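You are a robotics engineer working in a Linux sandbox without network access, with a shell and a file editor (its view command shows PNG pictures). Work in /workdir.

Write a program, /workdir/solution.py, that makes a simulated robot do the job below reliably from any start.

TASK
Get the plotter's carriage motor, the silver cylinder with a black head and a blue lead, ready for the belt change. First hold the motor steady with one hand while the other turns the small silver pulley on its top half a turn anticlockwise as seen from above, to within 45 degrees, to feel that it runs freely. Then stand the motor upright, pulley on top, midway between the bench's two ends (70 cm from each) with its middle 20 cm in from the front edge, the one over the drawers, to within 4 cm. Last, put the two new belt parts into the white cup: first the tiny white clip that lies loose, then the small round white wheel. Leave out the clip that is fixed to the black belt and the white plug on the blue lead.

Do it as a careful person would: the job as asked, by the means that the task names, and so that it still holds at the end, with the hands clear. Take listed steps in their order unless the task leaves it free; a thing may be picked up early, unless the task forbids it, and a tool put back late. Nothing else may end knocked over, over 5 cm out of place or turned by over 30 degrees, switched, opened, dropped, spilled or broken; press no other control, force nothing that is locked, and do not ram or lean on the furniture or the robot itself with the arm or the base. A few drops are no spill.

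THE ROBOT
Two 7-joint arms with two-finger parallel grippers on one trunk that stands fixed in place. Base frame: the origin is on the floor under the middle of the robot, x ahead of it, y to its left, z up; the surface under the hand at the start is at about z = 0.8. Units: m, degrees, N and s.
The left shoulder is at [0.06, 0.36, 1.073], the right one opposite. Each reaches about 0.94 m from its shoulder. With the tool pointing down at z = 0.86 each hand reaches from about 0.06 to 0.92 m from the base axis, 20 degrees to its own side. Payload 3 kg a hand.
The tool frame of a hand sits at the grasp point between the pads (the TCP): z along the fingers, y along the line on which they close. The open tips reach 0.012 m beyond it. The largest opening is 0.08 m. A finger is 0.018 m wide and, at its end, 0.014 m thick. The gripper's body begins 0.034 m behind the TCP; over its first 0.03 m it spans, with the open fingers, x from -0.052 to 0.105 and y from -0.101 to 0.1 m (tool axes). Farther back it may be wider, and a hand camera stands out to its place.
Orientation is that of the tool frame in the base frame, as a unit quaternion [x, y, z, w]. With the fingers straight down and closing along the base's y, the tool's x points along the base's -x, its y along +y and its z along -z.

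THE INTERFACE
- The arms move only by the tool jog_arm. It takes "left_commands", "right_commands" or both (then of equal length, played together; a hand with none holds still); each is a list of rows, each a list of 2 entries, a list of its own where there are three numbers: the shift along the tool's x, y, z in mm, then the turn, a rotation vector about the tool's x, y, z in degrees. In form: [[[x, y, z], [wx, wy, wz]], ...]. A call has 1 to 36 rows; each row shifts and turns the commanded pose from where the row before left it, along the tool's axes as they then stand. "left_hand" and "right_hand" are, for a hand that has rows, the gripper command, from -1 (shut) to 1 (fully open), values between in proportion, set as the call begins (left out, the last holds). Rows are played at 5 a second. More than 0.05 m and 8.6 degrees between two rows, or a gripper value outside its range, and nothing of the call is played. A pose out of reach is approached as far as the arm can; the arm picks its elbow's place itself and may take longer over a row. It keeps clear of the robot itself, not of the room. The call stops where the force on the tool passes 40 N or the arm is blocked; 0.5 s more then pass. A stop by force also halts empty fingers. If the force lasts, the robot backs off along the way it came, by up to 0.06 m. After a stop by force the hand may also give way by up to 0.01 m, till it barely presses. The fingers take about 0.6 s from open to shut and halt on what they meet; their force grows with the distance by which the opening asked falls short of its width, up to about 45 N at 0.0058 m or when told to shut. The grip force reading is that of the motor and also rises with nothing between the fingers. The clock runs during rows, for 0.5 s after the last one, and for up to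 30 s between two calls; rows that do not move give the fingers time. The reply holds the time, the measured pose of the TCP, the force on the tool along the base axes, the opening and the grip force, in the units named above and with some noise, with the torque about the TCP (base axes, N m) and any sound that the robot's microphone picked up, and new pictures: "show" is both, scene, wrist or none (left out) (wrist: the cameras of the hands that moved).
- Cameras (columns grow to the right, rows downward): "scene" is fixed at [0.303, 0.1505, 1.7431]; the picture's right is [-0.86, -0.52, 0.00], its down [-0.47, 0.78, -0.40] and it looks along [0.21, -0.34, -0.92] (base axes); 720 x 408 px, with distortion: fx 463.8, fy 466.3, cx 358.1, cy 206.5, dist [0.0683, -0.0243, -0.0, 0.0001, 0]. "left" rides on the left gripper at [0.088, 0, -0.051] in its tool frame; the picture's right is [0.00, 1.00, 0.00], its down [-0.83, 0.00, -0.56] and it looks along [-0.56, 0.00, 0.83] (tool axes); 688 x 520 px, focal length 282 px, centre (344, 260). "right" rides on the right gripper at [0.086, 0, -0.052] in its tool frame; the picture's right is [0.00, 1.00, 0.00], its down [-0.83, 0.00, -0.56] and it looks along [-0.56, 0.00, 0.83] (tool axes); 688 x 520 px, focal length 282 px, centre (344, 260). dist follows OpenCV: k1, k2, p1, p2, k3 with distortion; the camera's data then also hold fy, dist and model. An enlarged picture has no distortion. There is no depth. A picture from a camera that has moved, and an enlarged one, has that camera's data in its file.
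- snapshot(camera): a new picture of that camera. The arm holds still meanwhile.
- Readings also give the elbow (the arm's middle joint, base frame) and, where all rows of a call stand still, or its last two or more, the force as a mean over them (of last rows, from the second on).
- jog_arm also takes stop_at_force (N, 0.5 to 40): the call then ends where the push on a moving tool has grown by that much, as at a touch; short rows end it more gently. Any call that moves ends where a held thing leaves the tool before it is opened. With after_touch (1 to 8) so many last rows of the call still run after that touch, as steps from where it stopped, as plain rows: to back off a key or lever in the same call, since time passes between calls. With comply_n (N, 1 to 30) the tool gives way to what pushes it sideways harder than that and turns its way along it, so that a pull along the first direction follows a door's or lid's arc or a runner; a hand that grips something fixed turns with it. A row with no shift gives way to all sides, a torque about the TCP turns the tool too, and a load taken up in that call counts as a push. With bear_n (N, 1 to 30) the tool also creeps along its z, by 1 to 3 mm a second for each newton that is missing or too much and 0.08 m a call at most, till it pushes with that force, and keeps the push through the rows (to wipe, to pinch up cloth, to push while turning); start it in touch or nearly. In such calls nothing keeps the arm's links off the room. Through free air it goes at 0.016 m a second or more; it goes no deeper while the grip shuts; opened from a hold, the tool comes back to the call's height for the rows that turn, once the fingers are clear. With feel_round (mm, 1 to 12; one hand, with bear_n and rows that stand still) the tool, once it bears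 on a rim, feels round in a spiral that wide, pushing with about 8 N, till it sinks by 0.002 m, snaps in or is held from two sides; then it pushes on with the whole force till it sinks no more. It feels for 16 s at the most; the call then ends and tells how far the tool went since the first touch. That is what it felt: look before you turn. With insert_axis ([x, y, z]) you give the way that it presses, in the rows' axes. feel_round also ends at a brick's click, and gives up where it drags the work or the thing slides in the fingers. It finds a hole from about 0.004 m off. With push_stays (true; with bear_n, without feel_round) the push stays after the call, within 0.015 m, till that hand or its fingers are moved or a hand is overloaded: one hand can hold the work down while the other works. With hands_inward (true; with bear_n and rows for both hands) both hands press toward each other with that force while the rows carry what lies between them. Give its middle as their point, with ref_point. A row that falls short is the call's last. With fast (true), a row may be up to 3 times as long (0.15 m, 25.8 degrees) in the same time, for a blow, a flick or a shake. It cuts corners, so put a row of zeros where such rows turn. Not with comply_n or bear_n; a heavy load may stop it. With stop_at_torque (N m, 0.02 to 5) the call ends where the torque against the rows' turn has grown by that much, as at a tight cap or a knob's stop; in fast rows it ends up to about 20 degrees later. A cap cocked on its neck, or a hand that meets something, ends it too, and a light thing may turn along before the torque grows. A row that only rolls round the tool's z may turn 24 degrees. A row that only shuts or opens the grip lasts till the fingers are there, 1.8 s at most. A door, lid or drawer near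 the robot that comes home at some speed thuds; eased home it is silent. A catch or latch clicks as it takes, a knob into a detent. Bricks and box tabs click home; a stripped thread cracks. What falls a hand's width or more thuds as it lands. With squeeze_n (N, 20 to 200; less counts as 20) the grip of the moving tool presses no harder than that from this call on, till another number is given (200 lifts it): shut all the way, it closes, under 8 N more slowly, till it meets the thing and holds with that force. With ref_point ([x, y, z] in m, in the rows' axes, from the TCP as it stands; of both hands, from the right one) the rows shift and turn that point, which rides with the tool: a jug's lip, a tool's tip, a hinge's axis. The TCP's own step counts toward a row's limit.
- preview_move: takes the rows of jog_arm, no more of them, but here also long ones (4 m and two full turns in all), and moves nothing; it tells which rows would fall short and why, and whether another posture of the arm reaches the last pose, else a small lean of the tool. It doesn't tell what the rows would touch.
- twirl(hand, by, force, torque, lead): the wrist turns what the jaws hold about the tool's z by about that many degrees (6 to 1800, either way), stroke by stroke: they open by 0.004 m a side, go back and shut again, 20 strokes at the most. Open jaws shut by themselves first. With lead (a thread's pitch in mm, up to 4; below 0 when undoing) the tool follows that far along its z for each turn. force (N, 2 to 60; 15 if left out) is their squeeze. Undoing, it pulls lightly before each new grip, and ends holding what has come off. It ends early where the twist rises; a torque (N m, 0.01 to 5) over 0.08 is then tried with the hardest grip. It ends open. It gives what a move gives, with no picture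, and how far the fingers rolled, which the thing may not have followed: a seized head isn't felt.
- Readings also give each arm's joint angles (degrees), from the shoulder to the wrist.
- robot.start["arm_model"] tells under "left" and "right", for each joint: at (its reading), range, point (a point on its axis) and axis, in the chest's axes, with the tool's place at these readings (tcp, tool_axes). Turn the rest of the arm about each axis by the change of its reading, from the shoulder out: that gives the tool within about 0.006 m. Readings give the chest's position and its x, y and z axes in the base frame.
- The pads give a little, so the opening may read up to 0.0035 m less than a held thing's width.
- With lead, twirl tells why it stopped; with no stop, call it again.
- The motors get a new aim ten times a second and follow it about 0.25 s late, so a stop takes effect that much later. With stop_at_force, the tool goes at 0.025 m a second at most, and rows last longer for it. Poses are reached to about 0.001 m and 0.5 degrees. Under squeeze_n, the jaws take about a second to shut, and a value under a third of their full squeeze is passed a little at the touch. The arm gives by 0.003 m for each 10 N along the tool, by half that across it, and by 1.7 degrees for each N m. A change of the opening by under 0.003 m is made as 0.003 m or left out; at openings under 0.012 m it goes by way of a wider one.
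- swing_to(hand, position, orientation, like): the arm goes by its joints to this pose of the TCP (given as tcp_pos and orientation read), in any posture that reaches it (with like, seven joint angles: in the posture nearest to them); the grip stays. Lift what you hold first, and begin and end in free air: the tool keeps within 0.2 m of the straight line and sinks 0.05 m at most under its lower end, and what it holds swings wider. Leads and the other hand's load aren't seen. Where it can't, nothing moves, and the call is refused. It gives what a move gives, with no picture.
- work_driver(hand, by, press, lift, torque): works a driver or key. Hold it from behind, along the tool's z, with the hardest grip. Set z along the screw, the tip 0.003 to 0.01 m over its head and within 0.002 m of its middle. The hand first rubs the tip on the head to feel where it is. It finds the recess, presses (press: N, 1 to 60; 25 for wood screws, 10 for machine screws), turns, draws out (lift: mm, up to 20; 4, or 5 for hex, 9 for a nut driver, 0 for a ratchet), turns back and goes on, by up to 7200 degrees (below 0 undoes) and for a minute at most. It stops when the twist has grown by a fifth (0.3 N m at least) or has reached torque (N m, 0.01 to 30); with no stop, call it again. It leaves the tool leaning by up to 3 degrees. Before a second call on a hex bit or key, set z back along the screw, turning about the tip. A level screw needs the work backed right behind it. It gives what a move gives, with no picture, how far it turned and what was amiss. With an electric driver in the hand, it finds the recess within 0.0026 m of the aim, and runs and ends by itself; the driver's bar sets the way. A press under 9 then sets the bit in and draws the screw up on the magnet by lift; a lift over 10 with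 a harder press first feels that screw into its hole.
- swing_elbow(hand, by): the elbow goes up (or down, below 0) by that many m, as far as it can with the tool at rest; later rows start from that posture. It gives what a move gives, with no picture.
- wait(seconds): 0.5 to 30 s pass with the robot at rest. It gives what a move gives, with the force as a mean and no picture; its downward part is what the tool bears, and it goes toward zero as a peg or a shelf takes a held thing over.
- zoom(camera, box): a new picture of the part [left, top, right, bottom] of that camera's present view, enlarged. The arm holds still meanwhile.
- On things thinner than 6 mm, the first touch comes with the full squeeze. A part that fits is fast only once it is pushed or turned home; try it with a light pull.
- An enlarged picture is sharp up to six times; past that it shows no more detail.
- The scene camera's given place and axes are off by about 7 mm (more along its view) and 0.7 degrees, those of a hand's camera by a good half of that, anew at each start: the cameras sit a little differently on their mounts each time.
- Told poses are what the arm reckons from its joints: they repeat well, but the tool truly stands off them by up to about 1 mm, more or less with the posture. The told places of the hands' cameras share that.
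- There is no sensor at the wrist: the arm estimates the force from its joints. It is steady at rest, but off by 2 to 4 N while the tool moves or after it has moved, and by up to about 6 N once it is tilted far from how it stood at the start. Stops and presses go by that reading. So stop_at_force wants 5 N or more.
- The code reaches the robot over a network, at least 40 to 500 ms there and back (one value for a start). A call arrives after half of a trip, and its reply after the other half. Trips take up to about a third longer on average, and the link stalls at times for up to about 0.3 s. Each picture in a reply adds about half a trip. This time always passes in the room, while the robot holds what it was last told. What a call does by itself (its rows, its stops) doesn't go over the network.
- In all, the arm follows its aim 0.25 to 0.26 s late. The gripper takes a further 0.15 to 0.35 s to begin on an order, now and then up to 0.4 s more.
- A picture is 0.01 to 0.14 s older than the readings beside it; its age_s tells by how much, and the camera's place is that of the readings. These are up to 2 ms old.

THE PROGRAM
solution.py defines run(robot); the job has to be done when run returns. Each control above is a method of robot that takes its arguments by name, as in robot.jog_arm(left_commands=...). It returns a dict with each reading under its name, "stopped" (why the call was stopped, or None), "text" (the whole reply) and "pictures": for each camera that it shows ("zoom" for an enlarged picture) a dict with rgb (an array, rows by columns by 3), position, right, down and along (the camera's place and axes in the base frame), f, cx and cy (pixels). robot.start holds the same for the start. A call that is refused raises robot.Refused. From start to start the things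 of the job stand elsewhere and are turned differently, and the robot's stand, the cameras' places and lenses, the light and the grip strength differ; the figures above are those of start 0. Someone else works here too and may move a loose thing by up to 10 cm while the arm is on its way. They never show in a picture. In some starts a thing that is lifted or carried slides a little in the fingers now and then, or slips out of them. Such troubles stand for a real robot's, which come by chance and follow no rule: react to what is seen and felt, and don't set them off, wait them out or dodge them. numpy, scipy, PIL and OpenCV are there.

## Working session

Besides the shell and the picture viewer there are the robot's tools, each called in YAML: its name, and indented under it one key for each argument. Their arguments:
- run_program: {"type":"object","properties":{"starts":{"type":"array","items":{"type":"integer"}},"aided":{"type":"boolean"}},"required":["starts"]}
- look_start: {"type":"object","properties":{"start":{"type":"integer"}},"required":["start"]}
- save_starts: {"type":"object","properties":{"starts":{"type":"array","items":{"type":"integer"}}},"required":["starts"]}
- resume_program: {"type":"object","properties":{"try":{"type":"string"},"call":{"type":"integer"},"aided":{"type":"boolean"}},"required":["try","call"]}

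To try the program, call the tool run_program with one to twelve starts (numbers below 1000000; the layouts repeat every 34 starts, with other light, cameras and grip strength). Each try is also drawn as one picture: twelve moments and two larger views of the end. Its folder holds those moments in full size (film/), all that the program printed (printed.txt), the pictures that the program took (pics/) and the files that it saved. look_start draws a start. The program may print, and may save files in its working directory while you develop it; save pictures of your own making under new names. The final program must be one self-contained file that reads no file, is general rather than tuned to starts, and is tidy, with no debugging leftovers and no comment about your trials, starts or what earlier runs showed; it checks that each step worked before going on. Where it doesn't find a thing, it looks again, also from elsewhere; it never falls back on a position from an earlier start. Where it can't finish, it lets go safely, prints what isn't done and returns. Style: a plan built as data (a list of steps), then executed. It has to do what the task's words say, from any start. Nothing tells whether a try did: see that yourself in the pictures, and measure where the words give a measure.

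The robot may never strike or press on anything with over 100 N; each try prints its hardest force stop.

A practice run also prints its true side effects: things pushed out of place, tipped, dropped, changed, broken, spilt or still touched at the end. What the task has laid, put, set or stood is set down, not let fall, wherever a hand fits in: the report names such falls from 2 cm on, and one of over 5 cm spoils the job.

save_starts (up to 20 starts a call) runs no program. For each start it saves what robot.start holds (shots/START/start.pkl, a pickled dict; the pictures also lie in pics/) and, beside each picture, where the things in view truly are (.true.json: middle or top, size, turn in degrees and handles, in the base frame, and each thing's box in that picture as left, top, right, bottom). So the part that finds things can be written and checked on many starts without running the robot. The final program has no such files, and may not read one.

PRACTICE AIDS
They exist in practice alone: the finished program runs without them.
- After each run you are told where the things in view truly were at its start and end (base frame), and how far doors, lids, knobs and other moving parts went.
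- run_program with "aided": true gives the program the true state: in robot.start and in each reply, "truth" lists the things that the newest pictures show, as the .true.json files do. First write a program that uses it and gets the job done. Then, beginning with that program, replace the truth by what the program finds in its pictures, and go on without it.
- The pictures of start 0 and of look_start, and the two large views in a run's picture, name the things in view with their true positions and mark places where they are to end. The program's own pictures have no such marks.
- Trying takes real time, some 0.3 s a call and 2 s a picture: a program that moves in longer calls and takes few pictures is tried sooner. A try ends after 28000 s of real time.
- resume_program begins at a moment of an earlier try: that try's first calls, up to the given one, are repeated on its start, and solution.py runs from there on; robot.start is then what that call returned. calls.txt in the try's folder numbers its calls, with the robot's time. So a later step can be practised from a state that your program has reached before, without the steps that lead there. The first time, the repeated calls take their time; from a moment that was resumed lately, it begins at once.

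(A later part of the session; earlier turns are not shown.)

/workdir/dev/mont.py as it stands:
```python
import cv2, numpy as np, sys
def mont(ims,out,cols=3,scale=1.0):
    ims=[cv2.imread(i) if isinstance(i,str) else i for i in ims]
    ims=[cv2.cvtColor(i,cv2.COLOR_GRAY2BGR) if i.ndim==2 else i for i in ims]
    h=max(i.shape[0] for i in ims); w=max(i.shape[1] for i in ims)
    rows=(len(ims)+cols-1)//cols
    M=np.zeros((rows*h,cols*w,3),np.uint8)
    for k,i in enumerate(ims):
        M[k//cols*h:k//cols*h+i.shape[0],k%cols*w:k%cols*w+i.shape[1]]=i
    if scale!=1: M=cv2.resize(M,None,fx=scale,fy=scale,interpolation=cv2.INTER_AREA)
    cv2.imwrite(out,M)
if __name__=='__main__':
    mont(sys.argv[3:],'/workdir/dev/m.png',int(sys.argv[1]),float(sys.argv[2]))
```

```bash
cd /workdir; cat src/c_arm.py src/d_plan.py
```

```text
# ------------------------------------------------------------------ motion

SAFE_HEIGHT = 0.20
CAMERA = np.array([0.087, 0.0, -0.051])
STILL = [[0, 0, 0], [0, 0, 0]]


def tool_axes(facing, pitch):
    """Fingers down and level, seen from the camera along `facing`; a positive pitch lowers the camera."""
    return spin(UP, facing) @ spin((0, 1, 0), -pitch) @ TOOL_DOWN


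def attitude(pose):
    facing = bearing(pose.R[:, 1]) - 90
    return facing, np.degrees(np.arctan2(pose.R[:, 2] @ heading(facing), -pose.R[2, 2]))


def moved(pose, shift):
    return Pose(pose.p + shift, pose.R)


def backed(pose, length):
    return moved(pose, -length * pose.R[:, 2])


def raised(pose, height=SAFE_HEIGHT):
    return moved(pose, UP * max(0.0, BENCH_Z + height - pose.p[2]))


def camera_pose(xy, height, facing, pitch):
    axes = tool_axes(facing, pitch)
    return Pose(at_height(xy, height) - axes @ CAMERA, axes)


def turn_between(a, b):
    return Rotation.from_matrix(a.R.T @ b.R).as_rotvec(degrees=True)


class Arm:
    """One arm with its gripper and its camera. `aim` and `gap` are the pose and the opening last asked for."""

    def __init__(self, robot, side):
        self.robot, self.side, self.reading = robot, side, robot.start
        self.sign = 1 if side == "left" else -1
        self.shoulder = np.array(robot.start["chest position"]) + [0.06, 0.36 * self.sign, 0]
        self.rest = Pose(np.array([0.35, 0.55 * self.sign, 1.15]), TOOL_DOWN)
        self.rest_joints = list(robot.start[side + "_joint angles"])
        self.offset = self.wood = None
        self.swung = False
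        self.gap = 0.08
        self.aim = self.pose

    @property
    def pose(self):
        return Pose(np.array(self.reading[self.side + "_tcp_pos"]),
                    Rotation.from_quat(self.reading[self.side + "_orientation"]).as_matrix())

    @property
    def opening(self):
        return self.reading[self.side + "_width"]

    def is_high(self):
        return self.pose.p[2] > BENCH_Z + SAFE_HEIGHT - 0.015

    def is_empty(self):
        """Whether the fingers have closed on nothing."""
        return self.opening < 0.002

    def twist(self, pose):
        """How far the wrist is turned from the middle of its range."""
        return wrap(attitude(pose)[0] - bearing(pose.p - self.shoulder))

    def strain(self, pose):
        """Zero for an easy pose, one at the limit of the arm's reach or of the wrist's turn."""
        wrist = pose.p - 0.21 * pose.R[:, 2] - self.shoulder
        along = wrist @ pose.R[:, 2]
        stretch = np.hypot(along, distance(wrist, along * pose.R[:, 2]) - 0.088)
        return max(0, (stretch - 0.55) / 0.155, (0.30 - stretch) / 0.08, (abs(self.twist(pose)) - 100) / 55)

    def between(self, a, b, parts):
        """The poses at those parts of the way from a to b; the wrist never turns through its stop."""
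        (facing_a, pitch_a), (facing_b, pitch_b) = attitude(a), attitude(b)
        turn = wrap(facing_b - facing_a)
        if abs(turn) > 50:
            turn += 360 * round((self.twist(b) - self.twist(a) - turn) / 360)
        return [Pose(a.p + part * (b.p - a.p), tool_axes(facing_a + part * turn, pitch_a + part * (pitch_b - pitch_a)))
                for part in parts]

    def rows(self, poses, step, turn):
        rows, last = [], self.aim
        for goal in poses:
            sweep = 8 * np.linalg.norm(turn_between(*self.between(last, goal, (0, 1 / 8))))
            count = int(max(distance(goal.p, last.p) / step, sweep / turn)) + 1
            for pose in self.between(last, goal, np.arange(1, count + 1) / count):
                rows.append([(1000 * (pose.p - last.p) @ last.R).tolist(), turn_between(last, pose).tolist()])
                last = pose
        return rows

    def reaches(self, poses):
        try:
            reply = self.robot.preview_move(**{self.side + "_commands": self.rows(poses, 0.2, 45)})
        except self.robot.Refused:
            return False
        return "every row is in reach" in reply["text"]

    def jog(self, rows, **options):
        """Play the rows; tells why they were stopped, or None."""
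        for first in range(0, len(rows), 36):
            batch = rows[first:first + 36]
            self.reading = self.robot.jog_arm(**{self.side + "_commands": batch}, **options)
            for shift, turn in batch:
                self.aim = Pose(self.aim.p + self.aim.R @ shift / 1000, self.aim.R @ spin(turn, 1))
            if self.reading["stopped"] or self.is_high():
                self.aim = self.pose
            if self.reading["stopped"]:
                break
        return self.reading["stopped"]

    def move(self, poses, step=0.04):
        """Go through the poses, `step` at most to a row."""
        stopped = self.jog(self.rows(poses, step, 7))
        if stopped:
            raise Failed(stopped)
        miss = max(distance(self.pose.p, poses[-1].p) / 0.008, np.linalg.norm(turn_between(self.pose, poses[-1])) / 3)
        if miss > (3 if self.is_high() else 1):
            self.aim = self.pose
            raise Failed(f"the {self.side} hand fell short of its aim")

    def creep(self, pose, step=0.005):
        """Go slowly, ready to stop at a touch; tells whether there was one."""
        return bool(self.jog(self.rows([pose], step, 3), stop_at_force=7))

    def swing(self, pose, like):
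        self.reading = self.robot.swing_to(hand=self.side, position=pose.p.tolist(), like=like,
                                           orientation=Rotation.from_matrix(pose.R).as_quat().tolist())
        self.swung, self.aim = True, self.pose
        if self.reading["stopped"]:
            raise Failed(self.reading["stopped"])

    def open(self, opening):
        self.gap = opening
        for _ in range(2):
            self.jog([STILL] * 4, **{self.side + "_hand": float(np.clip(opening / 0.04 - 1, -1, 1))})
            if self.opening > opening - 0.003:
                return
        raise Failed(f"the {self.side} hand did not open")

    def shut(self, squeeze):
        self.jog([STILL] * 8, squeeze_n=squeeze, **{self.side + "_hand": -1})
        return self.opening

    def withdraw(self):
        """Back out the way the fingers point, and rise to the safe height."""
        if not self.is_high():
            back = backed(self.aim, 0.07)
            self.move([back, raised(back)], step=0.02)

    def park(self):
        self.withdraw()
        if self.swung or (distance(self.pose.p, self.rest.p) > 0.02 and not self.reaches([self.rest])):
            self.swing(self.rest, self.rest_joints)
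            self.swung = False
        elif distance(self.pose.p, self.rest.p) > 0.02:
            self.move([self.rest])

    def ready(self):
        """Get to a safe height in the usual posture."""
        if self.swung:
            self.park()
        self.withdraw()

    def picture(self, box=None):
        if box is None:
            picture = self.robot.snapshot(camera=self.side)["pictures"][self.side]
        else:
            picture = self.robot.zoom(camera=self.side, box=box)["pictures"]["zoom"]
        return View(picture, self.pose, self.opening)

    def calibrate(self, views):
        """Learn the camera's true place and the bench's colour from pictures with open fingers."""
        self.offset, contrast = camera_offset(views)
        if contrast < 0.4:
            self.offset = np.zeros(3)
        for view in views:
            view.mount(self.offset)
        self.wood = np.median(np.vstack([view.wood_samples() for view in views]), axis=0)

    def interpret(self, view):
        view.mount(self.offset)
        view.classify(self.wood)
        return view

    def look(self):
        return self.interpret(self.picture())

    def magnify(self, view, point, reach):
        """An enlarged view of what lies within reach of the point."""
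        half = view.f * reach / distance(point, view.eye) * np.array([4 / 3, 1])
        size = np.array(view.free.shape[::-1])
        middle = np.clip(view.pixel(point), half, size - half)
        return self.interpret(self.picture(np.r_[middle - half, middle + half].astype(int).tolist()))

    def first_in_reach(self, options, route, tries=12):
        """Of (cost, choice) pairs, the cheapest choice whose route the arm can follow, or None."""
        for _, choice in sorted(options, key=lambda option: option[0])[:tries]:
            if self.reaches(route(choice)):
                return choice
        return None

    def look_down_on(self, xy, height, facing=None):
        """A view from straight above the place, or None where the arm cannot get there."""
        self.ready()
        facing = attitude(self.pose)[0] if facing is None else facing
        options = []
        for turn, pitch in itertools.product(range(-180, 180, 20), (-20, -10)):
            pose = camera_pose(xy, height, facing + turn, pitch)
            if self.strain(pose) < 1:
                options.append((self.strain(pose) ** 2 + abs(turn) / 300 + (pitch + 20) / 100, pose))
        pose = self.first_in_reach(options, lambda choice: [choice])
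        if pose is None:
            return None
        self.move([pose])
        return self.look()


# ---------------------------------------------------------------- planning

Grasp = namedtuple("Grasp", "pose opening")
Hold = namedtuple("Hold", "facing pitch height")

HOLD_JOINTS = [5, 20, 30, 125, 130, 42, 20]
HOLD_FACING = 116
RELEASE = 0.004
WIDE_RELEASE = 0.03
# Ways to stand in the cup, as the hand's pitch and how far ahead of the cup's middle it is.
LEANS = [(0, 0), (-15, -0.008), (15, 0.008), (-8, -0.012), (8, 0.012)]


@dataclass
class Load:
    """A thing in a hand, with the pose in which it was taken off the bench."""
    name: str
    width: float
    radius: float
    origin: Pose

    @property
    def hang(self):
        return self.origin.p[2] - BENCH_Z

    def rise_needed(self, pose, points, margin):
        """How far the hand must rise for itself and the load to be above the points."""
        near = nearby(points, pose.p[:2], 0.25)
        body = np.array([[(-self.radius, -self.radius, -self.hang), (self.radius, self.radius, 0)]])
        axes = pose.R @ self.origin.R.T @ spin(UP, attitude(self.origin)[0])
        return max(rise_needed(pose, hand_boxes(self.width), near, margin),
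                   rise_needed(Pose(pose.p, axes), body, near, margin))

    def backed_clear(self, pose, points):
        """The pose, backed out along the fingers until the load can go sideways."""
        for length in np.arange(0.025, 0.2, 0.005):
            if self.rise_needed(backed(pose, length), points, 0.01) <= 0:
                break
        return backed(pose, length)


def nearby(points, xy, reach):
    return points[distance(points[:, :2], xy) < reach]


def approach_room(pose, opening, points, backs=(0, 0.015, 0.03, 0.05, 0.08, 0.12)):
    """The hand's least clearance on its way in to the pose."""
    boxes = hand_boxes(opening)
    return min(clearance(backed(pose, back), boxes, points) for back in backs)


def hold_pose(xy, hold):
    """The pose that takes the motor's barrel from the side, with the camera on top."""
    return Pose(at_height(xy, hold.height) + 0.003 * heading(hold.facing), tool_axes(hold.facing, hold.pitch))


def hold_options(motor, points):
    """The ways to hold the motor that keep clear of its head and of the points, the best first."""
    head = motor.skin(0.003)
    head = head[head[:, 2] > BENCH_Z + 0.066]
    head = head[(distance(head[:, :2], motor.xy) > 0.026) | (head[:, 2] > BENCH_Z + 0.08)]
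    options = []
    for hold in itertools.starmap(Hold, itertools.product(range(60, 230, 7), (-75, -70), (0.060, 0.055, 0.050))):
        pose = hold_pose(motor.xy, hold)
        from_head = approach_room(pose, 0.08, head, (0, 0.02, 0.05))
        from_rest = approach_room(pose, 0.08, points, (0, 0.03, 0.07))
        cost = abs(hold.facing - HOLD_FACING) / 40 + (hold.pitch + 75) / 25 + (0.060 - hold.height) * 20
        options.append((cost + 400 * max(0, 0.005 - from_head) + 150 * max(0, 0.006 - from_rest), hold))
    return [hold for _, hold in sorted(options)]


def turn_pose(xy, facing):
    """The pose that takes the pulley, leaning away from the hand that holds the motor."""
    axes = tool_axes(facing, -40)
    return Pose(at_height(xy, PULLEY.level - 0.003) - 0.003 * axes[:, 2], axes)


def is_hemmed_in(part, points):
    """Whether something, such as the motor's lead, lies so close that the closing fingers could trap it."""
    return len(nearby(points, part.xy, part.shape.size[0] / 2 + 0.011)) > 0


def grasp_options(arm, part, points, tried):
    """(cost, grasp) pairs for taking a part from above; poses like those tried before cost more."""
    length, breadth = part.shape.size
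    if is_hemmed_in(part, points):
        tip_height, pitch_cost = min(0.0065, 0.6 * part.shape.level), 1 / 15
    else:
        tip_height, pitch_cost = min(0.003, part.shape.level / 4), 1 / 40
    turns = range(0, 360, 15) if length == breadth else [a + b for a in range(0, 360, 90) for b in (0, -15, 15)]
    options = []
    for turn, pitch in itertools.product(turns, (0, -12, -24, -35, 12)):
        width = breadth if abs(wrap(turn, 180)) < 45 else length
        askew = 0 if length == breadth else abs(wrap(turn, 90))
        axes = tool_axes(part.yaw + turn, pitch)
        tip = at_height(part.xy, tip_height + 0.009 * abs(axes[2, 0]))
        pose = Pose(tip - 0.012 * axes[:, 2] + 0.003 * np.r_[axes[:2, 2], 0], axes)
        strain = max(arm.strain(pose), arm.strain(raised(backed(pose, 0.07))))
        if strain > 1:
            continue
        repeats = sum(distance(pose.p, old.p) < 0.01 and np.linalg.norm(turn_between(pose, old)) < 25 for old in tried)
        for spare in (0.018, 0.011):
            opening = width + spare + askew / 5000
            room = approach_room(pose, opening, points)
            cost = strain ** 2 + abs(pitch) * pitch_cost + askew / 30 + (0.018 - spare) * 50 + (width - breadth) * 80
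            cost += 80 * max(0, 0.015 - room) + 500 * max(0, 0.004 - room) + 0.6 * repeats
            options.append((cost, Grasp(pose, opening)))
    return options


def first_fit_in_cup(cup, poses, opening):
    """The first of the poses at which the fingers, opened that wide, keep off the cup's wall; else the last."""
    wall, boxes = Thing(CUP_INSIDE, cup.xy).skin(0.002), hand_boxes(opening)
    return next((pose for pose in poses if clearance(pose, boxes, wall) > 0.001), poses[-1])


def drop_options(arm, cup, contents, load, points):
    """(cost, pose) pairs for letting go low in the cup, beside what lies there or leaving room for more."""
    inside = np.array([at_height(cup.xy + xy, CUP_FLOOR + PART_HEIGHT) for xy in contents.places]).reshape(-1, 3)
    points = nearby(points, cup.xy, 0.2)
    heights = np.arange(load.hang + CUP_FLOOR + 0.002, CUP.level, 0.001)
    options = []
    for pitch, ahead in LEANS:
        poses = [Pose(at_height(cup.xy + (ahead, 0), height), tool_axes(0, pitch)) for height in heights]
        height = first_fit_in_cup(cup, poses, load.width + RELEASE).p[2] - BENCH_Z
        for facing in range(-180, 180, 20):
            pose = Pose(at_height(cup.xy, height) + ahead * heading(facing), tool_axes(facing, pitch))
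            pose = moved(pose, UP * max(0, load.rise_needed(pose, inside, 0.002)))
            strain = max(arm.strain(pose), arm.strain(backed(pose, 0.07)))
            if strain < 1:
                room = approach_room(pose, WIDE_RELEASE, points, (0, 0.03, 0.06))
                cost = strain ** 2 + abs(arm.twist(pose) - arm.twist(load.origin)) / 300 + 150 * max(0, 0.02 - room)
                cost += 50 * (pose.p[2] - BENCH_Z) + abs(pitch - attitude(load.origin)[1]) / 200
                options.append((cost - (0 if len(inside) else 60 * abs(ahead)), pose))
    return options


def low_way(arm, stops, load, points, lowest, margin):
    """Poses through the stops, as low as the hand and its load clear the points."""
    way = []
    for a, b in zip(stops, stops[1:]):
        count = int(max(distance(a.p[:2], b.p[:2]) / 0.02, abs(arm.twist(b) - arm.twist(a)) / 7)) + 1
        way += arm.between(a, b, np.arange(count) / count)
    way = [Pose(at_height(pose.p, load.hang + lowest), pose.R) for pose in (*way, stops[-1])]
    rises = np.array([max(0, load.rise_needed(pose, points, margin)) for pose in way])
    rises = maximum_filter1d(rises, 3)
    rises = np.max(rises - 0.02 * np.abs(np.subtract.outer(range(len(way)), range(len(way)))), axis=1)
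    return [moved(pose, rise * UP) for pose, rise in zip(way, rises)]


def carry_options(arm, bench, start, end, load, points):
    """(cost, way) pairs for carrying a part low and away from the bench's edges."""
    across = heading(bearing(end.p - start.p) + 90)
    middle = arm.between(start, end, (0.25, 0.75))
    options = []
    for detour in (0, -0.06, 0.06, -0.11, 0.11, -0.16, 0.16):
        way = low_way(arm, [start, *(moved(pose, detour * across) for pose in middle), end], load, points, 0.025, 0.01)
        places = np.array([pose.p for pose in way])
        if max(map(arm.strain, way)) < 1.05 and (detour == 0 or on_bench(bench, places[:, :2], 0.06).all()):
            near_edge = ~on_bench(bench, places[:, :2], 0.09)
            cost = np.sum(places[:, 2] - BENCH_Z + 0.02 * near_edge) + 5 * places[:, 2].max() + abs(detour)
            options.append((cost, way + [end]))
    return options
```

```bash
cd /workdir; sed -n 1,290p src/e_job.py
```

```text
# --------------------------------------------------------------------- job

# Camera places for a look over the whole bench, as x, y, height and pitch, and shifts for further looks.
SURVEY = {
    "left": [(0.30, 0.45, 0.45, -14), (0.33, 0.12, 0.35, -22), (0.60, 0.25, 0.37, -22)],
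    "right": [(0.30, -0.45, 0.45, -14), (0.33, -0.18, 0.35, -22), (0.60, -0.32, 0.37, -22), (0.60, -0.03, 0.37, -22)],
}
SURVEY_SHIFTS = [(0, 0), (0.03, -0.04), (-0.03, 0.05), (0.05, -0.08)]
STROKE = 45
PULLEY_OPENING = 0.032
# The least area (mm2) that each part adds to what shows in the cup.
LEAST_AREA = {"clip": 30, "wheel": 130}


class Job:
    """What is known of the bench, and the steps of the job."""

    def __init__(self, robot):
        self.robot = robot
        self.left, self.right = self.arms = Arm(robot, "left"), Arm(robot, "right")
        self.surveys = 0
        self.views, self.seen, self.tried = [], [], []
        self.bench = self.clutter = self.motor = self.pulley = self.cup = self.contents = self.first_mark = None
        self.turned = 0
        self.loads, self.last_seen = {}, {}
        self.area_without, self.released = {}, set()

    # ---- looking

    def alone(self, arm):
        """The arm, with the other one out of its way unless that holds something."""
        for other in self.arms:
            if other is not arm and other not in self.loads:
                other.park()
        return arm

    def free_arms(self):
        return [arm for arm in self.arms if arm not in self.loads]

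    def survey(self):
        """Look the whole bench over, each time from other places."""
        shift = SURVEY_SHIFTS[self.surveys % len(SURVEY_SHIFTS)]
        self.surveys += 1
        self.views = []
        for arm in self.free_arms():
            self.alone(arm).ready()
            if arm.opening < 0.078:
                arm.open(0.08)
            views = []
            for x, y, height, pitch in SURVEY[arm.side]:
                pose = camera_pose(np.add((x, y), shift), height, 0, pitch)
                if arm.reaches([pose]):
                    arm.move([pose])
                    views.append(arm.picture())
            if not views:
                raise Failed(f"the {arm.side} hand cannot get a view of the bench")
            if arm.offset is None:
                arm.calibrate(views)
            self.views += map(arm.interpret, views)
        self.bench = self.bench or find_bench(self.views)
        if self.bench is None:
            raise Failed("the bench's edges were not found")
        self.clutter = clutter(self.views, self.bench)
        self.seen = sightings(self.views, self.bench)
        self.tell_from_clutter()

    def tell_from_clutter(self):
        for thing, reach in ((self.motor, 0.05), (self.cup, 0.06)):
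            if thing:
                self.clutter = self.clutter[distance(self.clutter[:, :2], thing.xy) > reach]
                self.seen = [(eye, blob) for eye, blob in self.seen if not hides(thing, eye, blob.xy)]

    def look_down_on(self, xy, height):
        """A free arm and its view from straight above the place, or (None, None)."""
        for arm in sorted(self.free_arms(), key=lambda a: distance(a.shoulder[:2], xy) + 0.08 * a.sign):
            view = self.alone(arm).look_down_on(xy, height)
            if view:
                return arm, view
        return None, None

    def locate(self, name, shape, known, turns=(0,)):
        """A tall thing, the arm above it and its view: where it was, else wherever a survey suggests."""
        def guesses():
            if known:
                yield known
            for again in range(3):
                if again or known:
                    self.survey()
                yield from likely_places(self.views, self.bench, shape, turns[::3], 3)

        for guess in guesses():
            for _ in range(3):
                arm, view = self.look_down_on(guess.xy, shape.level + 0.22)
                guess = view and view.find(guess, 0.13, turns)
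                if not guess or guess.score < 0.6:
                    break
                if distance(guess.xy, view.eye[:2]) < 0.02:
                    return guess, arm, view
        raise Failed(f"the {name} was not found")

    def locate_motor(self):
        self.motor = self.locate("motor", MOTOR, self.motor, np.arange(0, 360, 5))[0]
        self.tell_from_clutter()

    def locate_cup(self):
        """Find the cup and look at what lies in it."""
        self.cup, arm, view = self.locate("cup", CUP, self.cup)
        self.contents = cup_contents(arm.magnify(view, at_height(self.cup.xy, 0), 0.06), self.cup)
        self.tell_from_clutter()

    def locate_part(self, name):
        """The part as seen from above and points on whatever lies round it, or None."""
        for again in range(3):
            if again:
                self.survey()
            places = [blob.xy for blob in sorted(small_things(self.seen), key=lambda b: unlikeness(b, name))[:5]]
            if name in self.last_seen and not again:
                places = [self.last_seen[name]]
            ruled_out = []
            for xy in places:
                found = self.search_round(xy, name, ruled_out)
                if found:
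                    self.last_seen[name] = found[0].xy
                    return found
        return None

    def search_round(self, xy, name, ruled_out):
        """Look closely at the small white things near a place; those that are not the part are ruled out."""
        for _ in range(5):
            arm, view = self.look_down_on(self.view_point(xy), 0.27)
            if view is None:
                break
            tall = [self.refit(view, thing) for thing in (self.motor, self.cup)]
            blobs = [blob for blob in white_blobs(view, Grid.around(xy, 0.16, 0.0007), tall)
                     if misfit(blob, name) < 0.008 and all(distance(blob.xy, other) > 0.012 for other in ruled_out)]
            if not blobs:
                break
            xy = min(blobs, key=lambda blob: unlikeness(blob, name)).xy
            if distance(self.view_point(xy), view.eye[:2]) < 0.015:
                close, grid = arm.magnify(view, at_height(xy, 0), 0.045), Grid.around(xy, 0.03, 0.00025)
                blobs = white_blobs(close, grid, tall) + white_blobs(close, grid, tall, WHITE)
                parts = [as_part(blob, name) for blob in blobs]
                if any(parts):
                    part = max(filter(None, parts), key=lambda found: found.score)
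                    return part, surroundings(view, part, tall)
                ruled_out.append(xy)
        return None

    def view_point(self, xy):
        """Where to look from to see a place on the bench past the cup's rim."""
        away = xy - self.cup.xy
        return xy + heading(bearing(away))[:2] * max(0, 1.5 * (0.062 - np.linalg.norm(away)))

    @staticmethod
    def refit(view, thing):
        found = view.find(thing, 0.008)
        return found if found.score > 0.55 else thing

    @staticmethod
    def confirm(view, name, thing, least):
        """The thing as a new view shows it, which must be about where it was."""
        found = view.find(thing, 0.02)
        sight = at_height(thing.xy, thing.shape.level) - view.eye
        across = np.linalg.norm(np.cross(np.r_[found.xy - thing.xy, 0], sight)) / np.linalg.norm(sight)
        if found.score < least or across > 0.011:
            raise Failed(f"the {name} is no longer where it was")
        return found

    def obstacles(self, without=None, lowest=0.02):
        """Points on all that stands on the bench, but for one thing."""
        points = self.clutter[self.clutter[:, 2] > BENCH_Z + lowest - 0.001]
        things = [Thing(SMALL_THING, blob.xy) for blob in small_things(self.seen) if blob.sightings > 1]
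        if without:
            points = points[distance(points[:, :2], without.xy) > 0.025]
            things = [thing for thing in things if distance(thing.xy, without.xy) > 0.015]
        things += [thing for thing in (self.motor, self.cup) if thing is not without]
        return np.vstack([points, *(thing.skin() for thing in things)])

    def take_stock(self):
        self.survey()
        self.locate_cup()

    # ---- holding and letting go

    def check_grip(self, arm):
        if arm.is_empty():
            raise Failed(f"the {self.loads[arm].name} slipped out")

    def carry(self, arm, way):
        try:
            arm.move(way, step=0.02)
        finally:
            self.last_seen[self.loads[arm].name] = arm.pose.p[:2]
        self.check_grip(arm)

    def set_down(self, arm, xy, way_out=()):
        """Lower the load till it stands on the bench, let it go and withdraw."""
        load = self.loads[arm]
        arm.creep(Pose(at_height(xy, load.hang - 0.001), arm.aim.R), step=0.002)
        arm.open(min(arm.gap, load.width + 0.018))
        del self.loads[arm]
        for pose in way_out:
            arm.creep(pose)
        arm.withdraw()

    def let_go(self):
        """Put down what the hands hold and get them clear of the bench."""
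        for arm in (self.right, self.left):
            arm.jog([STILL] * 6)
            if arm.is_empty():
                self.loads.pop(arm, None)
            elif arm not in self.loads:
                arm.open(arm.gap)
            elif self.loads[arm].name == "motor":
                self.set_down(arm, arm.aim.p)
            else:
                self.set_aside(arm, arm.aim.p[:2])
            arm.withdraw()

    # ---- the motor

    def motor_goal(self):
        """Where the motor's axis has to stand."""
        middle = (spin(UP, self.motor.yaw) @ MOTOR_MIDDLE)[:2]
        return self.bench.front + GOAL_INSET * self.bench.inward - middle

    def hold_motor(self):
        arm = self.left
        if arm in self.loads:
            return
        self.locate_motor()
        self.alone(arm).ready()
        arm.open(0.08)
        for hold in hold_options(self.motor, self.obstacles(without=self.motor))[:10]:
            pose, goal = hold_pose(self.motor.xy, hold), hold_pose(self.motor_goal(), hold)
            try:
                arm.swing(raised(backed(pose, 0.07)), HOLD_JOINTS)
            except self.robot.Refused:
                continue
            if arm.reaches([backed(pose, 0.07), pose, goal, backed(goal, 0.07), raised(backed(goal, 0.07))]):
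                break
        else:
            raise Failed("the motor cannot be reached from the side")
        seen = self.confirm(arm.look(), "motor", self.motor, 0.45)
        pose = hold_pose((seen.xy + self.motor.xy) / 2, hold)
        arm.move([backed(pose, 0.07)], step=0.02)
        self.confirm(arm.look(), "motor", self.motor, 0.45)
        if arm.creep(pose):
            raise Failed("the hand met something on its way to the motor")
        self.confirm(arm.look(), "motor", self.motor, 0.25)
        if abs(arm.shut(40) - BARREL_WIDTH) > 0.005:
            raise Failed("the fingers did not close on the motor's barrel")
        self.loads[arm] = Load("motor", BARREL_WIDTH, 0.025, arm.pose)

    def read_turn(self, facing):
        """Look at the held motor from above and update where its pulley is and how far it has turned."""
        view = self.right.look_down_on(self.motor.xy, MOTOR.level + 0.20, facing)
        found = view and view.find(self.motor, 0.015, np.arange(-15, 16, 3))
        if not found or found.score < 0.35:
            raise Failed("the held motor cannot be seen from above")
        self.motor = found
        close = self.right.magnify(view, at_height(found.xy, PULLEY.level), 0.03)
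        self.pulley = close.find(Thing(PULLEY, found.xy), 0.01)
        if self.pulley.score < 0.5:
            raise Failed("the pulley was not found")
        mark = pulley_mark(close, self.pulley)
        if mark is not None and self.first_mark is None:
            self.first_mark = mark - found.yaw - self.turned
        elif mark is not None:
            self.turned += wrap(mark - found.yaw - self.first_mark - self.turned)

    def stroke_pulley(self, angle, facing):
        """Turn the pulley by the angle, in strokes with a new grip for each."""
        arm, count = self.right, int(abs(angle) / (STROKE + 3)) + 1
        step = angle / count

        def route(middle):
            first, last = (turn_pose(self.pulley.xy, middle + side * step / 2) for side in (-1, 1))
            return [raised(backed(first, 0.05)), backed(first, 0.03), first, last, backed(last, 0.07)]

        middle = arm.first_in_reach([(abs(turn), facing + turn) for turn in (0, 12, -8, 24, 34)], route)
        if middle is None:
            raise Failed("the pulley is out of reach")
        entry, near, first, last, _ = route(middle)
        arm.open(PULLEY_OPENING)
        arm.move([entry, near], step=0.02)
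        if arm.creep(first):
            raise Failed("the hand met something on its way to the pulley")
        for stroke in range(count):
            if stroke:
```

```bash
cd /workdir; sed -n 290,530p src/e_job.py; cat src/z_dev.py src/build.sh; cat dev/lg.py dev/q8.py dev/ed.py
```

```text
            if stroke:
                arm.move([first])
            if abs(arm.shut(20) - PULLEY_WIDTH) > 0.004:
                raise Failed("the fingers did not close on the pulley")
            self.check_grip(self.left)
            arm.jog(arm.rows([last], 0.02, 6))
            self.turned += wrap(attitude(arm.pose)[0] - attitude(first)[0])
            arm.open(PULLEY_OPENING)
        arm.withdraw()

    def turn_pulley(self, angle):
        self.hold_motor()
        facing = attitude(self.left.pose)[0] + 168
        self.read_turn(facing)
        for _ in range(3):
            if abs(angle - self.turned) < 18:
                return
            self.stroke_pulley(angle - self.turned, facing)
            self.read_turn(facing)
        if abs(angle - self.turned) > 30:
            raise Failed(f"the pulley has turned by {self.turned:.0f} degrees")

    def motor_spot(self):
        """The goal, shifted a little if that leaves more room to the things beside it."""
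        goal, points = self.motor_goal(), self.obstacles(without=self.motor)
        spots = [goal + reach * heading(a)[:2] for reach in (0, 0.008, 0.015) for a in range(0, 360, 45)]
        return min(spots, key=lambda xy: distance(xy, goal) + 2 * max(0, 0.07 - distance(points[:, :2], xy).min()))

    def motor_stands(self):
        """Whether the motor stands free and upright at its place."""
        if self.left in self.loads:
            return False
        self.locate_motor()
        return distance(self.motor.xy, self.motor_goal()) < 0.026

    def stand_motor(self):
        if self.motor_stands():
            return
        self.hold_motor()
        arm = self.alone(self.left)
        spot, points = self.motor_spot(), self.obstacles(without=self.motor, lowest=0.01)
        end = moved(arm.aim, np.r_[spot - self.motor.xy, 0])
        self.carry(arm, low_way(arm, [arm.aim, end], self.loads[arm], points, 0.008, 0.004))
        self.motor = replace(self.motor, xy=spot)
        self.set_down(arm, end.p)
        if not self.motor_stands():
            raise Failed("the motor does not stand at its place")

    # ---- the parts

    def pick(self, name, part, around):
        """Take the part, if possible with a hand that also reaches the cup, and return that arm."""
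        points = nearby(np.vstack([self.obstacles(without=part), around]), part.xy, 0.25)
        options = {arm: grasp_options(arm, part, points, self.tried) for arm in self.arms}

        def effort(arm):
            axes = tool_axes(bearing(self.cup.xy - arm.shoulder[:2]), 0)
            strain = max(arm.strain(Pose(at_height(self.cup.xy, height), axes)) for height in (0.03, 0.1))
            return min((cost for cost, _ in options[arm]), default=np.inf) + (strain ** 2 if strain < 1 else 2.5)

        def route(grasp):
            return [raised(backed(grasp.pose, 0.12)), backed(grasp.pose, 0.12), backed(grasp.pose, 0.06), grasp.pose]

        for arm in sorted(self.arms, key=effort):
            self.alone(arm).ready()
            grasp = arm.first_in_reach(options[arm], route)
            if grasp:
                break
        else:
            raise Failed(f"the {name} is out of reach")
        self.tried.append(grasp.pose)
        arm.open(grasp.opening)
        arm.move(route(grasp)[:1])
        arm.move(route(grasp)[1:-1], step=0.02)
        view = arm.look()
        seen = self.confirm(view, name, part, 0.15)
        pose = moved(grasp.pose, np.r_[(seen.xy - part.xy) / 2, 0])
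        if arm.creep(pose) and distance(arm.pose.p, pose.p) > 0.003:
            raise Failed(f"the hand met something on its way to the {name}")
        width = arm.shut(25)
        if not 0.003 < width < max(part.shape.size) + 0.004:
            raise Failed(f"the fingers did not close on the {name}")
        self.loads[arm] = Load(name, width, 0.013, arm.pose)
        self.area_without.setdefault(name, self.contents.area)
        self.seen = [(eye, blob) for eye, blob in self.seen if distance(blob.xy, part.xy) > 0.017]
        self.clutter = self.clutter[distance(self.clutter[:, :2], part.xy) > 0.025]
        if is_hemmed_in(part, around):
            self.carry(arm, [view.tool])
            if lead_came_up(view, arm.look()):
                self.shed_lead(arm)
                raise Failed(f"the motor's lead came up with the {name}")
        return arm

    def shed_lead(self, arm):
        """Put the load back, then draw the lead that runs between the open fingers off it sideways."""
        origin, points = self.loads[arm].origin, self.obstacles()
        facing = attitude(origin)[0]
        ways = [[moved(origin, ahead * heading(facing) + aside * heading(facing + 90)) for aside in (0, sweep)]
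                for ahead, sweep in itertools.product((-0.025, 0.025), (-0.04, 0.04))]
        clear = (way for way in ways if all(approach_room(pose, arm.gap, points) > 0.005 for pose in way))
        self.set_down(arm, origin.p, next(clear, ()))

    def carry_to(self, arm, ends, points):
        """Carry the load to just short of the first of the end poses that can be reached; returns that, or None."""
        load = self.loads[arm]
        start = load.backed_clear(arm.aim, points) if load.rise_needed(arm.aim, points, 0.005) > 0 else arm.aim
        for end in ends:
            options = carry_options(arm, self.bench, start, load.backed_clear(end, points), load, points)
            way = arm.first_in_reach(options, lambda poses: [start, *poses[::4], poses[-1], end], 4)
            if way:
                self.carry(arm, [start, *way])
                return end
        return None

    def set_aside(self, arm, towards):
        """Put the load down on the free spot nearest to a place, where both hands reach it."""
        load, points = self.loads[arm], self.obstacles(lowest=0)
        grid, top = bench_grid(self.bench, 0.03, margin=0.09)
        spots = [xy for xy in grid.xy[top]
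                 if all(either.strain(Pose(at_height(xy, 0.02), TOOL_DOWN)) < 0.9 for either in self.arms)]
        spots.sort(key=lambda xy: distance(xy, towards) + 10 * max(0, 0.07 - distance(points[:, :2], xy).min()))
        ends = []
        for xy, turn in itertools.product(spots[:12], (0, -45, 45)):
            turn += bearing(xy - arm.shoulder[:2]) - bearing(load.origin.p - arm.shoulder)
            ends.append(Pose(at_height(xy, load.hang), spin(UP, turn) @ load.origin.R))
        ends = [end for end in ends if approach_room(end, arm.gap, nearby(points, end.p[:2], 0.2)) > 0.008]
        end = self.carry_to(arm, [*ends, load.origin], self.obstacles())
        if end is None:
            raise Failed(f"there is no way to put the {load.name} down")
        self.set_down(arm, end.p)

    def carry_to_cup(self, arm):
        """Bring the load above the cup; returns the pose in which to let it go, or None if that is out of reach."""
        load = self.loads[arm]
        for _ in range(4):
            options = drop_options(arm, self.cup, self.contents, load, self.obstacles(without=self.cup))
            ends = [pose for _, pose in sorted(options, key=lambda option: option[0])[:8]]
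            rim_level = Grid.around(self.cup.xy, 0.14, 0.014).points(CUP.level).reshape(-1, 3)
            end = self.carry_to(arm, ends, np.vstack([self.obstacles(), nearby(rim_level, self.cup.xy, 0.14)]))
            if end is None:
                return None
            found = arm.look().find(self.cup, 0.12)
            if found.score > 0.45 and distance(found.xy, self.cup.xy) < 0.007:
                return moved(end, np.r_[found.xy - self.cup.xy, 0])
            if found.score <= 0.45:
                view = arm.look_down_on(self.cup.xy, CUP.level + 0.22)
                found = view and view.find(self.cup, 0.13)
                if not found or found.score < 0.55:
                    break
            self.cup = found
        raise Failed("the cup is no longer where it was")

    def release_in_cup(self, arm, pose):
        """Go down into the cup, ease the grip there, and open wider where the cup leaves room for that."""
        load = self.loads[arm]
        arm.creep(pose)
        self.check_grip(arm)
        if arm.pose.p[2] - load.hang > BENCH_Z + CUP.level - 0.015:
            raise Failed(f"the {load.name} did not go down into the cup")
        arm.open(max(0.012, load.width + RELEASE))
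        del self.loads[arm]
        self.released.add(load.name)
        way_out = [backed(arm.aim, length) for length in np.arange(0, 0.05, 0.002)]
        arm.move([first_fit_in_cup(self.cup, way_out, WIDE_RELEASE + 0.002)], step=0.005)
        arm.open(WIDE_RELEASE)
        arm.withdraw()

    def shows_in_cup(self, name):
        self.locate_cup()
        return self.contents.area > self.area_without.get(name, np.inf) + LEAST_AREA[name]

    def put_in_cup(self, name):
        for _ in range(4):
            shows, released = self.shows_in_cup(name), name in self.released
            if shows and released:
                return
            found = self.locate_part(name)
            if not found and (shows or released):
                print(f"The {name} is nowhere on the bench and is taken to lie in the cup.")
                return
            if not found:
                raise Failed(f"the {name} was not found")
            arm = self.pick(name, *found)
            pose = self.carry_to_cup(arm)
            if pose:
                self.release_in_cup(arm, pose)
            else:
                self.set_aside(arm, (self.last_seen[name] + self.cup.xy) / 2)
        raise Failed(f"the {name} is not in the cup")

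    def clear_hands(self):
        for arm in self.arms:
            arm.park()


Step = namedtuple("Step", "text action arguments", defaults=((),))

PLAN = [
    Step("look the bench over", Job.take_stock),
    Step("hold the motor steady", Job.hold_motor),
    Step("turn the pulley half a turn anticlockwise", Job.turn_pulley, (180,)),
    Step("stand the motor at its place", Job.stand_motor),
    Step("look the bench over again", Job.survey),
    Step("put the clip into the cup", Job.put_in_cup, ("clip",)),
    Step("put the wheel into the cup", Job.put_in_cup, ("wheel",)),
    Step("see that the motor still stands at its place", Job.stand_motor),
    Step("get the hands clear", Job.clear_hands),
]
ATTEMPTS = 8


def attempt(job, action, *arguments):
    """Do something; returns what went wrong, or None."""
    try:
        action(job, *arguments)
    except (Failed, job.robot.Refused) as trouble:
        return str(trouble)
    return None


def run(robot):
    job = Job(robot)
    for number, step in enumerate(PLAN):
        for _ in range(ATTEMPTS):
            trouble = attempt(job, step.action, *step.arguments)
            if trouble is None:
                break
            print(f"{step.text}: {trouble}")
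            for _ in range(3):
                if attempt(job, Job.let_go) is None:
                    break
        else:
            print("Not done: " + "; ".join(later.text for later in PLAN[number:]))
            return
    print("The job is done.")


# ==== dev harness
import pickle as _pk, traceback as _tb, time as _time
_run = run
class _Proxy:
    def __init__(s, robot):
        s._r = robot; s.start = robot.start; s.Refused = robot.Refused; s.log = []; s.txt = open('log.txt', 'w'); s.clock = 0; s.all = {}
        s._keep('start', {}, robot.start)
    def _keep(s, name, kw, r):
        d = dict(r); d['pictures'] = {k: {a: (cv2.imencode('.png', b)[1] if a == 'rgb' else b) for a, b in p.items()} for k, p in r.get('pictures', {}).items()}
        s.log.append((name, kw, d)); s.clock = r.get('clock', s.clock)
        for t in r.get('truth', []):
            o = s.all.get(t['name'])
            if o and 'centre' in t and 'screw' not in t['name'] and t['name'] not in ('tension spring', 'motor pulley', 'motor lead') and np.linalg.norm(np.array(o['centre']) - t['centre']) > 0.002:
                s.say('   TRUTH', t['name'], t['centre'], t.get('yaw'), t.get('tilt'), 'moved %.0f' % (1000 * np.linalg.norm(np.array(o['centre']) - t['centre'])))
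            s.all[t['name']] = t
    def say(s, *a):
        print(f'[{len(s.log)-1} {s.clock:.0f}s]', *a, file=s.txt, flush=True)
    def __getattr__(s, name):
        f = getattr(s._r, name)
        def call(**kw):
            try: r = f(**kw)
            except s.Refused as e:
                s.log.append((name, kw, {'refused': str(e)})); s.say('REFUSED', name, e); raise
            s._keep(name, kw, r)
            if r.get('stopped'): s.say('STOP', r['stopped'][:110])
            if name == 'preview_move' and 'every row is in reach' not in r['text']: s.say('  preview:', r['text'][:200].replace('\n', ' '))
            if 'heard' in r.get('text', '') or 'sound' in r.get('text', ''): s.say('SOUND', [l for l in r['text'].split('\n') if 'heard' in l or 'sound' in l])
            return r
        return call
def _short(x):
    if isinstance(x, Thing): return f'T({x.xy[0]:.4f},{x.xy[1]:.4f},{float(x.yaw):.0f},s{x.score:.2f})'
    if isinstance(x, Arm): return x.side
    if isinstance(x, Pose): return f'P({x.p[0]:.3f},{x.p[1]:.3f},{x.p[2]:.3f},f{attitude(x)[0]:.0f},p{attitude(x)[1]:.0f})'
    if isinstance(x, Grasp): return f'G({_short(x.pose)},{x.opening:.3f})'
    if isinstance(x, (float, np.floating)): return f'{x:.4f}'
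    if isinstance(x, np.ndarray): return str(x.round(4)) if x.size < 5 else f'<{len(x)}>'
    if isinstance(x, (View, Job, Shape)): return '_'
    if isinstance(x, (tuple, list)): return '(' + ','.join(map(_short, x)) + ')' if len(x) < 4 or not isinstance(x[0], Pose) else f'[{len(x)} {_short(x[0])}..{_short(x[-1])}]'
    return str(x)[:40]
_px = None
def _trace(owner, name, extra=None):
    f = getattr(owner, name) if owner else globals()[name]
    def g(*a, **k):
        try: r = f(*a, **k)
        except Exception as e:
            _px.say(name, 'RAISED', repr(e)[:120]); raise
        _px.say(name, *map(_short, a), '->', _short(r), extra(*a) if extra else ''); return r
    setattr(owner, name, g) if owner else globals().__setitem__(name, g)
for _n in ('locate', 'locate_part', 'motor_spot', 'carry_to', 'set_down', 'let_go'): _trace(Job, _n)
_trace(Job, 'survey', lambda j: f'bench {j.bench.front.round(4)} blobs ' + ' '.join(f'{b.xy.round(3)}x{b.sightings}' for b in small_things(j.seen)))
_trace(Job, 'read_turn', lambda j, f: f'turned {j.turned:.1f} first {j.first_mark}')
_trace(View, 'find', lambda v, t, *a: {id(MOTOR): 'MOTOR', id(CUP): 'CUP', id(PULLEY): 'PULLEY'}.get(id(t.shape), 'PART')); _trace(None, 'pulley_mark'); _trace(Job, 'locate_cup', lambda j: f'area {j.contents.area:.0f} at {j.contents.places.mean(0).round(3) if len(j.contents.places) else None}'); _trace(Job, 'pick'); _trace(Job, 'set_aside'); _trace(None, 'camera_offset')
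_trace(None, 'as_part'); _trace(None, 'lead_came_up'); _trace(Job, 'shed_lead')
for _n in ('shut', 'creep', 'swing', 'open'): _trace(Arm, _n, lambda a, *r: f'at {_short(a.pose)} w {a.opening:.4f} F {a.reading[a.side+"_ft_force"]}')
_trace(Job, 'carry', lambda j, a, w: f'top {max(p.p[2] for p in w):.3f} w {a.opening:.4f} at {_short(a.pose)}')
def run(robot):
    global _px
    _px = _Proxy(robot); t = _time.time()
    try: _run(_px)
    except Exception: _tb.print_exc()
    finally:
        _pk.dump(_px.log, open('log.pkl', 'wb'))
        print(f'clock {_px.clock:.0f} calls {len(_px.log)} real {_time.time()-t:.0f}')
#!/bin/bash
cd /workdir/src
cat a_shapes.py b_vision.py c_arm.py d_plan.py e_job.py > clean.py
if [ "$1" = final ]; then cp clean.py ../solution.py; else cat clean.py z_dev.py > ../solution.py; fi
python3 -c "import ast;ast.parse(open('/workdir/solution.py').read())" && wc -l ../solution.py
import pickle, numpy as np, cv2, sys, os
np.set_printoptions(precision=4, suppress=True, linewidth=170)
exec(''.join(open(f'/workdir/src/{f}.py').read() for f in 'a_shapes b_vision c_arm d_plan e_job'.split()))
from mont import mont
class Log:
    def __init__(s,run):
        s.L=pickle.load(open(f'/workdir/runs/{run}/log.pkl','rb')); s.off={}; s.wood={}
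        for h,n in (('left',3),('right',4)):
            idx=[i for i,(nm,kw,d) in enumerate(s.L) if nm=='snapshot' and kw['camera']==h][:n]
            vs=[s.raw(i) for i in idx]; s.off[h],c=camera_offset(vs)
            for v in vs: v.mount(s.off[h])
            s.wood[h]=np.median(np.vstack([v.wood_samples() for v in vs]),0)
    def state(s,i):
        while 'left_tcp_pos' not in s.L[i][2] or s.L[i][0] in('snapshot','zoom','preview_move'): i-=1
        return s.L[i][2]
    def raw(s,i):
        nm,kw,d=s.L[i]; h=kw['camera']; p=dict(d['pictures'].get('zoom') or d['pictures'][h]); p['rgb']=cv2.imdecode(p['rgb'],1)
        st=s.state(i); v=View(p,Pose(np.array(st[h+'_tcp_pos']),Rotation.from_quat(st[h+'_orientation']).as_matrix()),st[h+'_width'])
        v.rgb=p['rgb']; v.side=h; return v
    def view(s,i):
        v=s.raw(i); v.mount(s.off[v.side]); v.classify(s.wood[v.side]); return v
    def truth(s,i,name):
        for nm,kw,d in s.L[i::-1]:
            for t in d.get('truth',[]):
                if t['name']==name: return t
def bgr(v): return np.ascontiguousarray(v.rgb[...,::-1])
if __name__=='__main__':
    # lg.py cols scale looks run:idx,idx ...
    ims=[]
    for a in sys.argv[4:]:
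        run,idx=a.split(':'); g=Log(run)
        for i in map(int,idx.split(',')):
            v=g.view(i)
            for look in sys.argv[3].split(','):
                im=bgr(v) if look=='rgb' else cv2.cvtColor((np.where(v.free,v.looks[look.replace('_',' ')],0.3)*255).clip(0,255).astype(np.uint8),8)
                im=im.copy(); cv2.putText(im,f'{run} {i}',(5,25),0,0.8,(0,0,255),2); ims.append(im)
    mont(ims,'/workdir/dev/m.png',int(sys.argv[1]),float(sys.argv[2]))
# as_part on all part zooms
from lg import *
import lg,glob
rows=[]
for run in sorted(sum((glob.glob(f'/workdir/runs/{p}*') for p in sys.argv[1:]),[])):
    name=os.path.basename(run)
    try: g=Log(name)
    except Exception as e: print(name,e); continue
    seen=set()
    for i,(nm,kw,d) in enumerate(g.L):
        if nm!='zoom': continue
        v=g.view(i); c=v.cast(np.array([344.,260]),0.011)
        if v.eye[2]>1.09 or v.f<1400: continue
        T={t['name']:t for t in d.get('truth',[])}
        if not T: continue
        cup=[t for t in [g.truth(i,n) for n in ('rinsing cup',)] if t]
        tall=[Thing(CUP,np.array(cup[0]['centre'][:2]))]
        f=g.view(i-1).find(tall[0],0.008); tall=[f if f.score>0.55 else tall[0]]
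        for look in ('white',WHITE):
          for b in white_blobs(v,Grid.around(c,0.03,0.00025),tall,look):
            t=min((t for t in T.values() if 'centre' in t),key=lambda t:distance(t['centre'][:2],b.xy)); k=t['name']
            key=(k,tuple(b.xy.round(2)),look)
            if key in seen: continue
            seen.add(key)
            rows.append((k,name,i,b,t,look))
for k,name,i,b,t,look in sorted(rows,key=lambda r:r[0]):
    sc={n:(lambda p:p and round(p.score,2))(as_part(b,n)) for n in PARTS}
    want={'spare belt clip':'clip','spare idler pulley':'wheel'}.get(k) if distance(t['centre'][:2],b.xy)<0.012 else None
    ok=all((sc[n] is not None and sc[n]>0.8) if n==want else sc[n] is None for n in PARTS)
    err=min(distance(s.size,b.size)+0.012*abs(s.fill-b.fill) for n in PARTS for s in PARTS[n])
    if not ok or (want is None and err<0.004 and k not in('dusting brush',) and k!='motor lead plug' and not (k=='new belt clip' and b.belted>7)) or (want and b.belted>0.3):
        print('%-18s'%k[:18],name[2:],i,look[0],(b.size*1000).round(1),'f%.2f d%.1f b%.0f c%.2f'%(b.fill,b.belted,b.blue,b.crowded),'off%.0f'%(1000*distance(t['centre'][:2],b.xy)),t.get('tilt'),sc,'e%.1f'%(err*1000))
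print(len(rows))
def sub(f,a,b,n=1):
    f='/workdir/src/'+f
    s=open(f).read(); assert s.count(a)>=1,(f,a[:60]); s=s.replace(a,b) if n==0 else s.replace(a,b,n); open(f,'w').write(s)
def cut(f,a,b,new=''):
    f='/workdir/src/'+f
    s=open(f).read(); i=s.index(a); j=s.index(b,i); open(f,'w').write(s[:i]+new+s[j:])
```

```bash
cd /workdir/dev; python3 lg.py 4 0.55 rgb,white,shaded_white,blue 017_start1043:141,194 017_start1077:144,338 017_start1009:141
```

```text
(no output)
```

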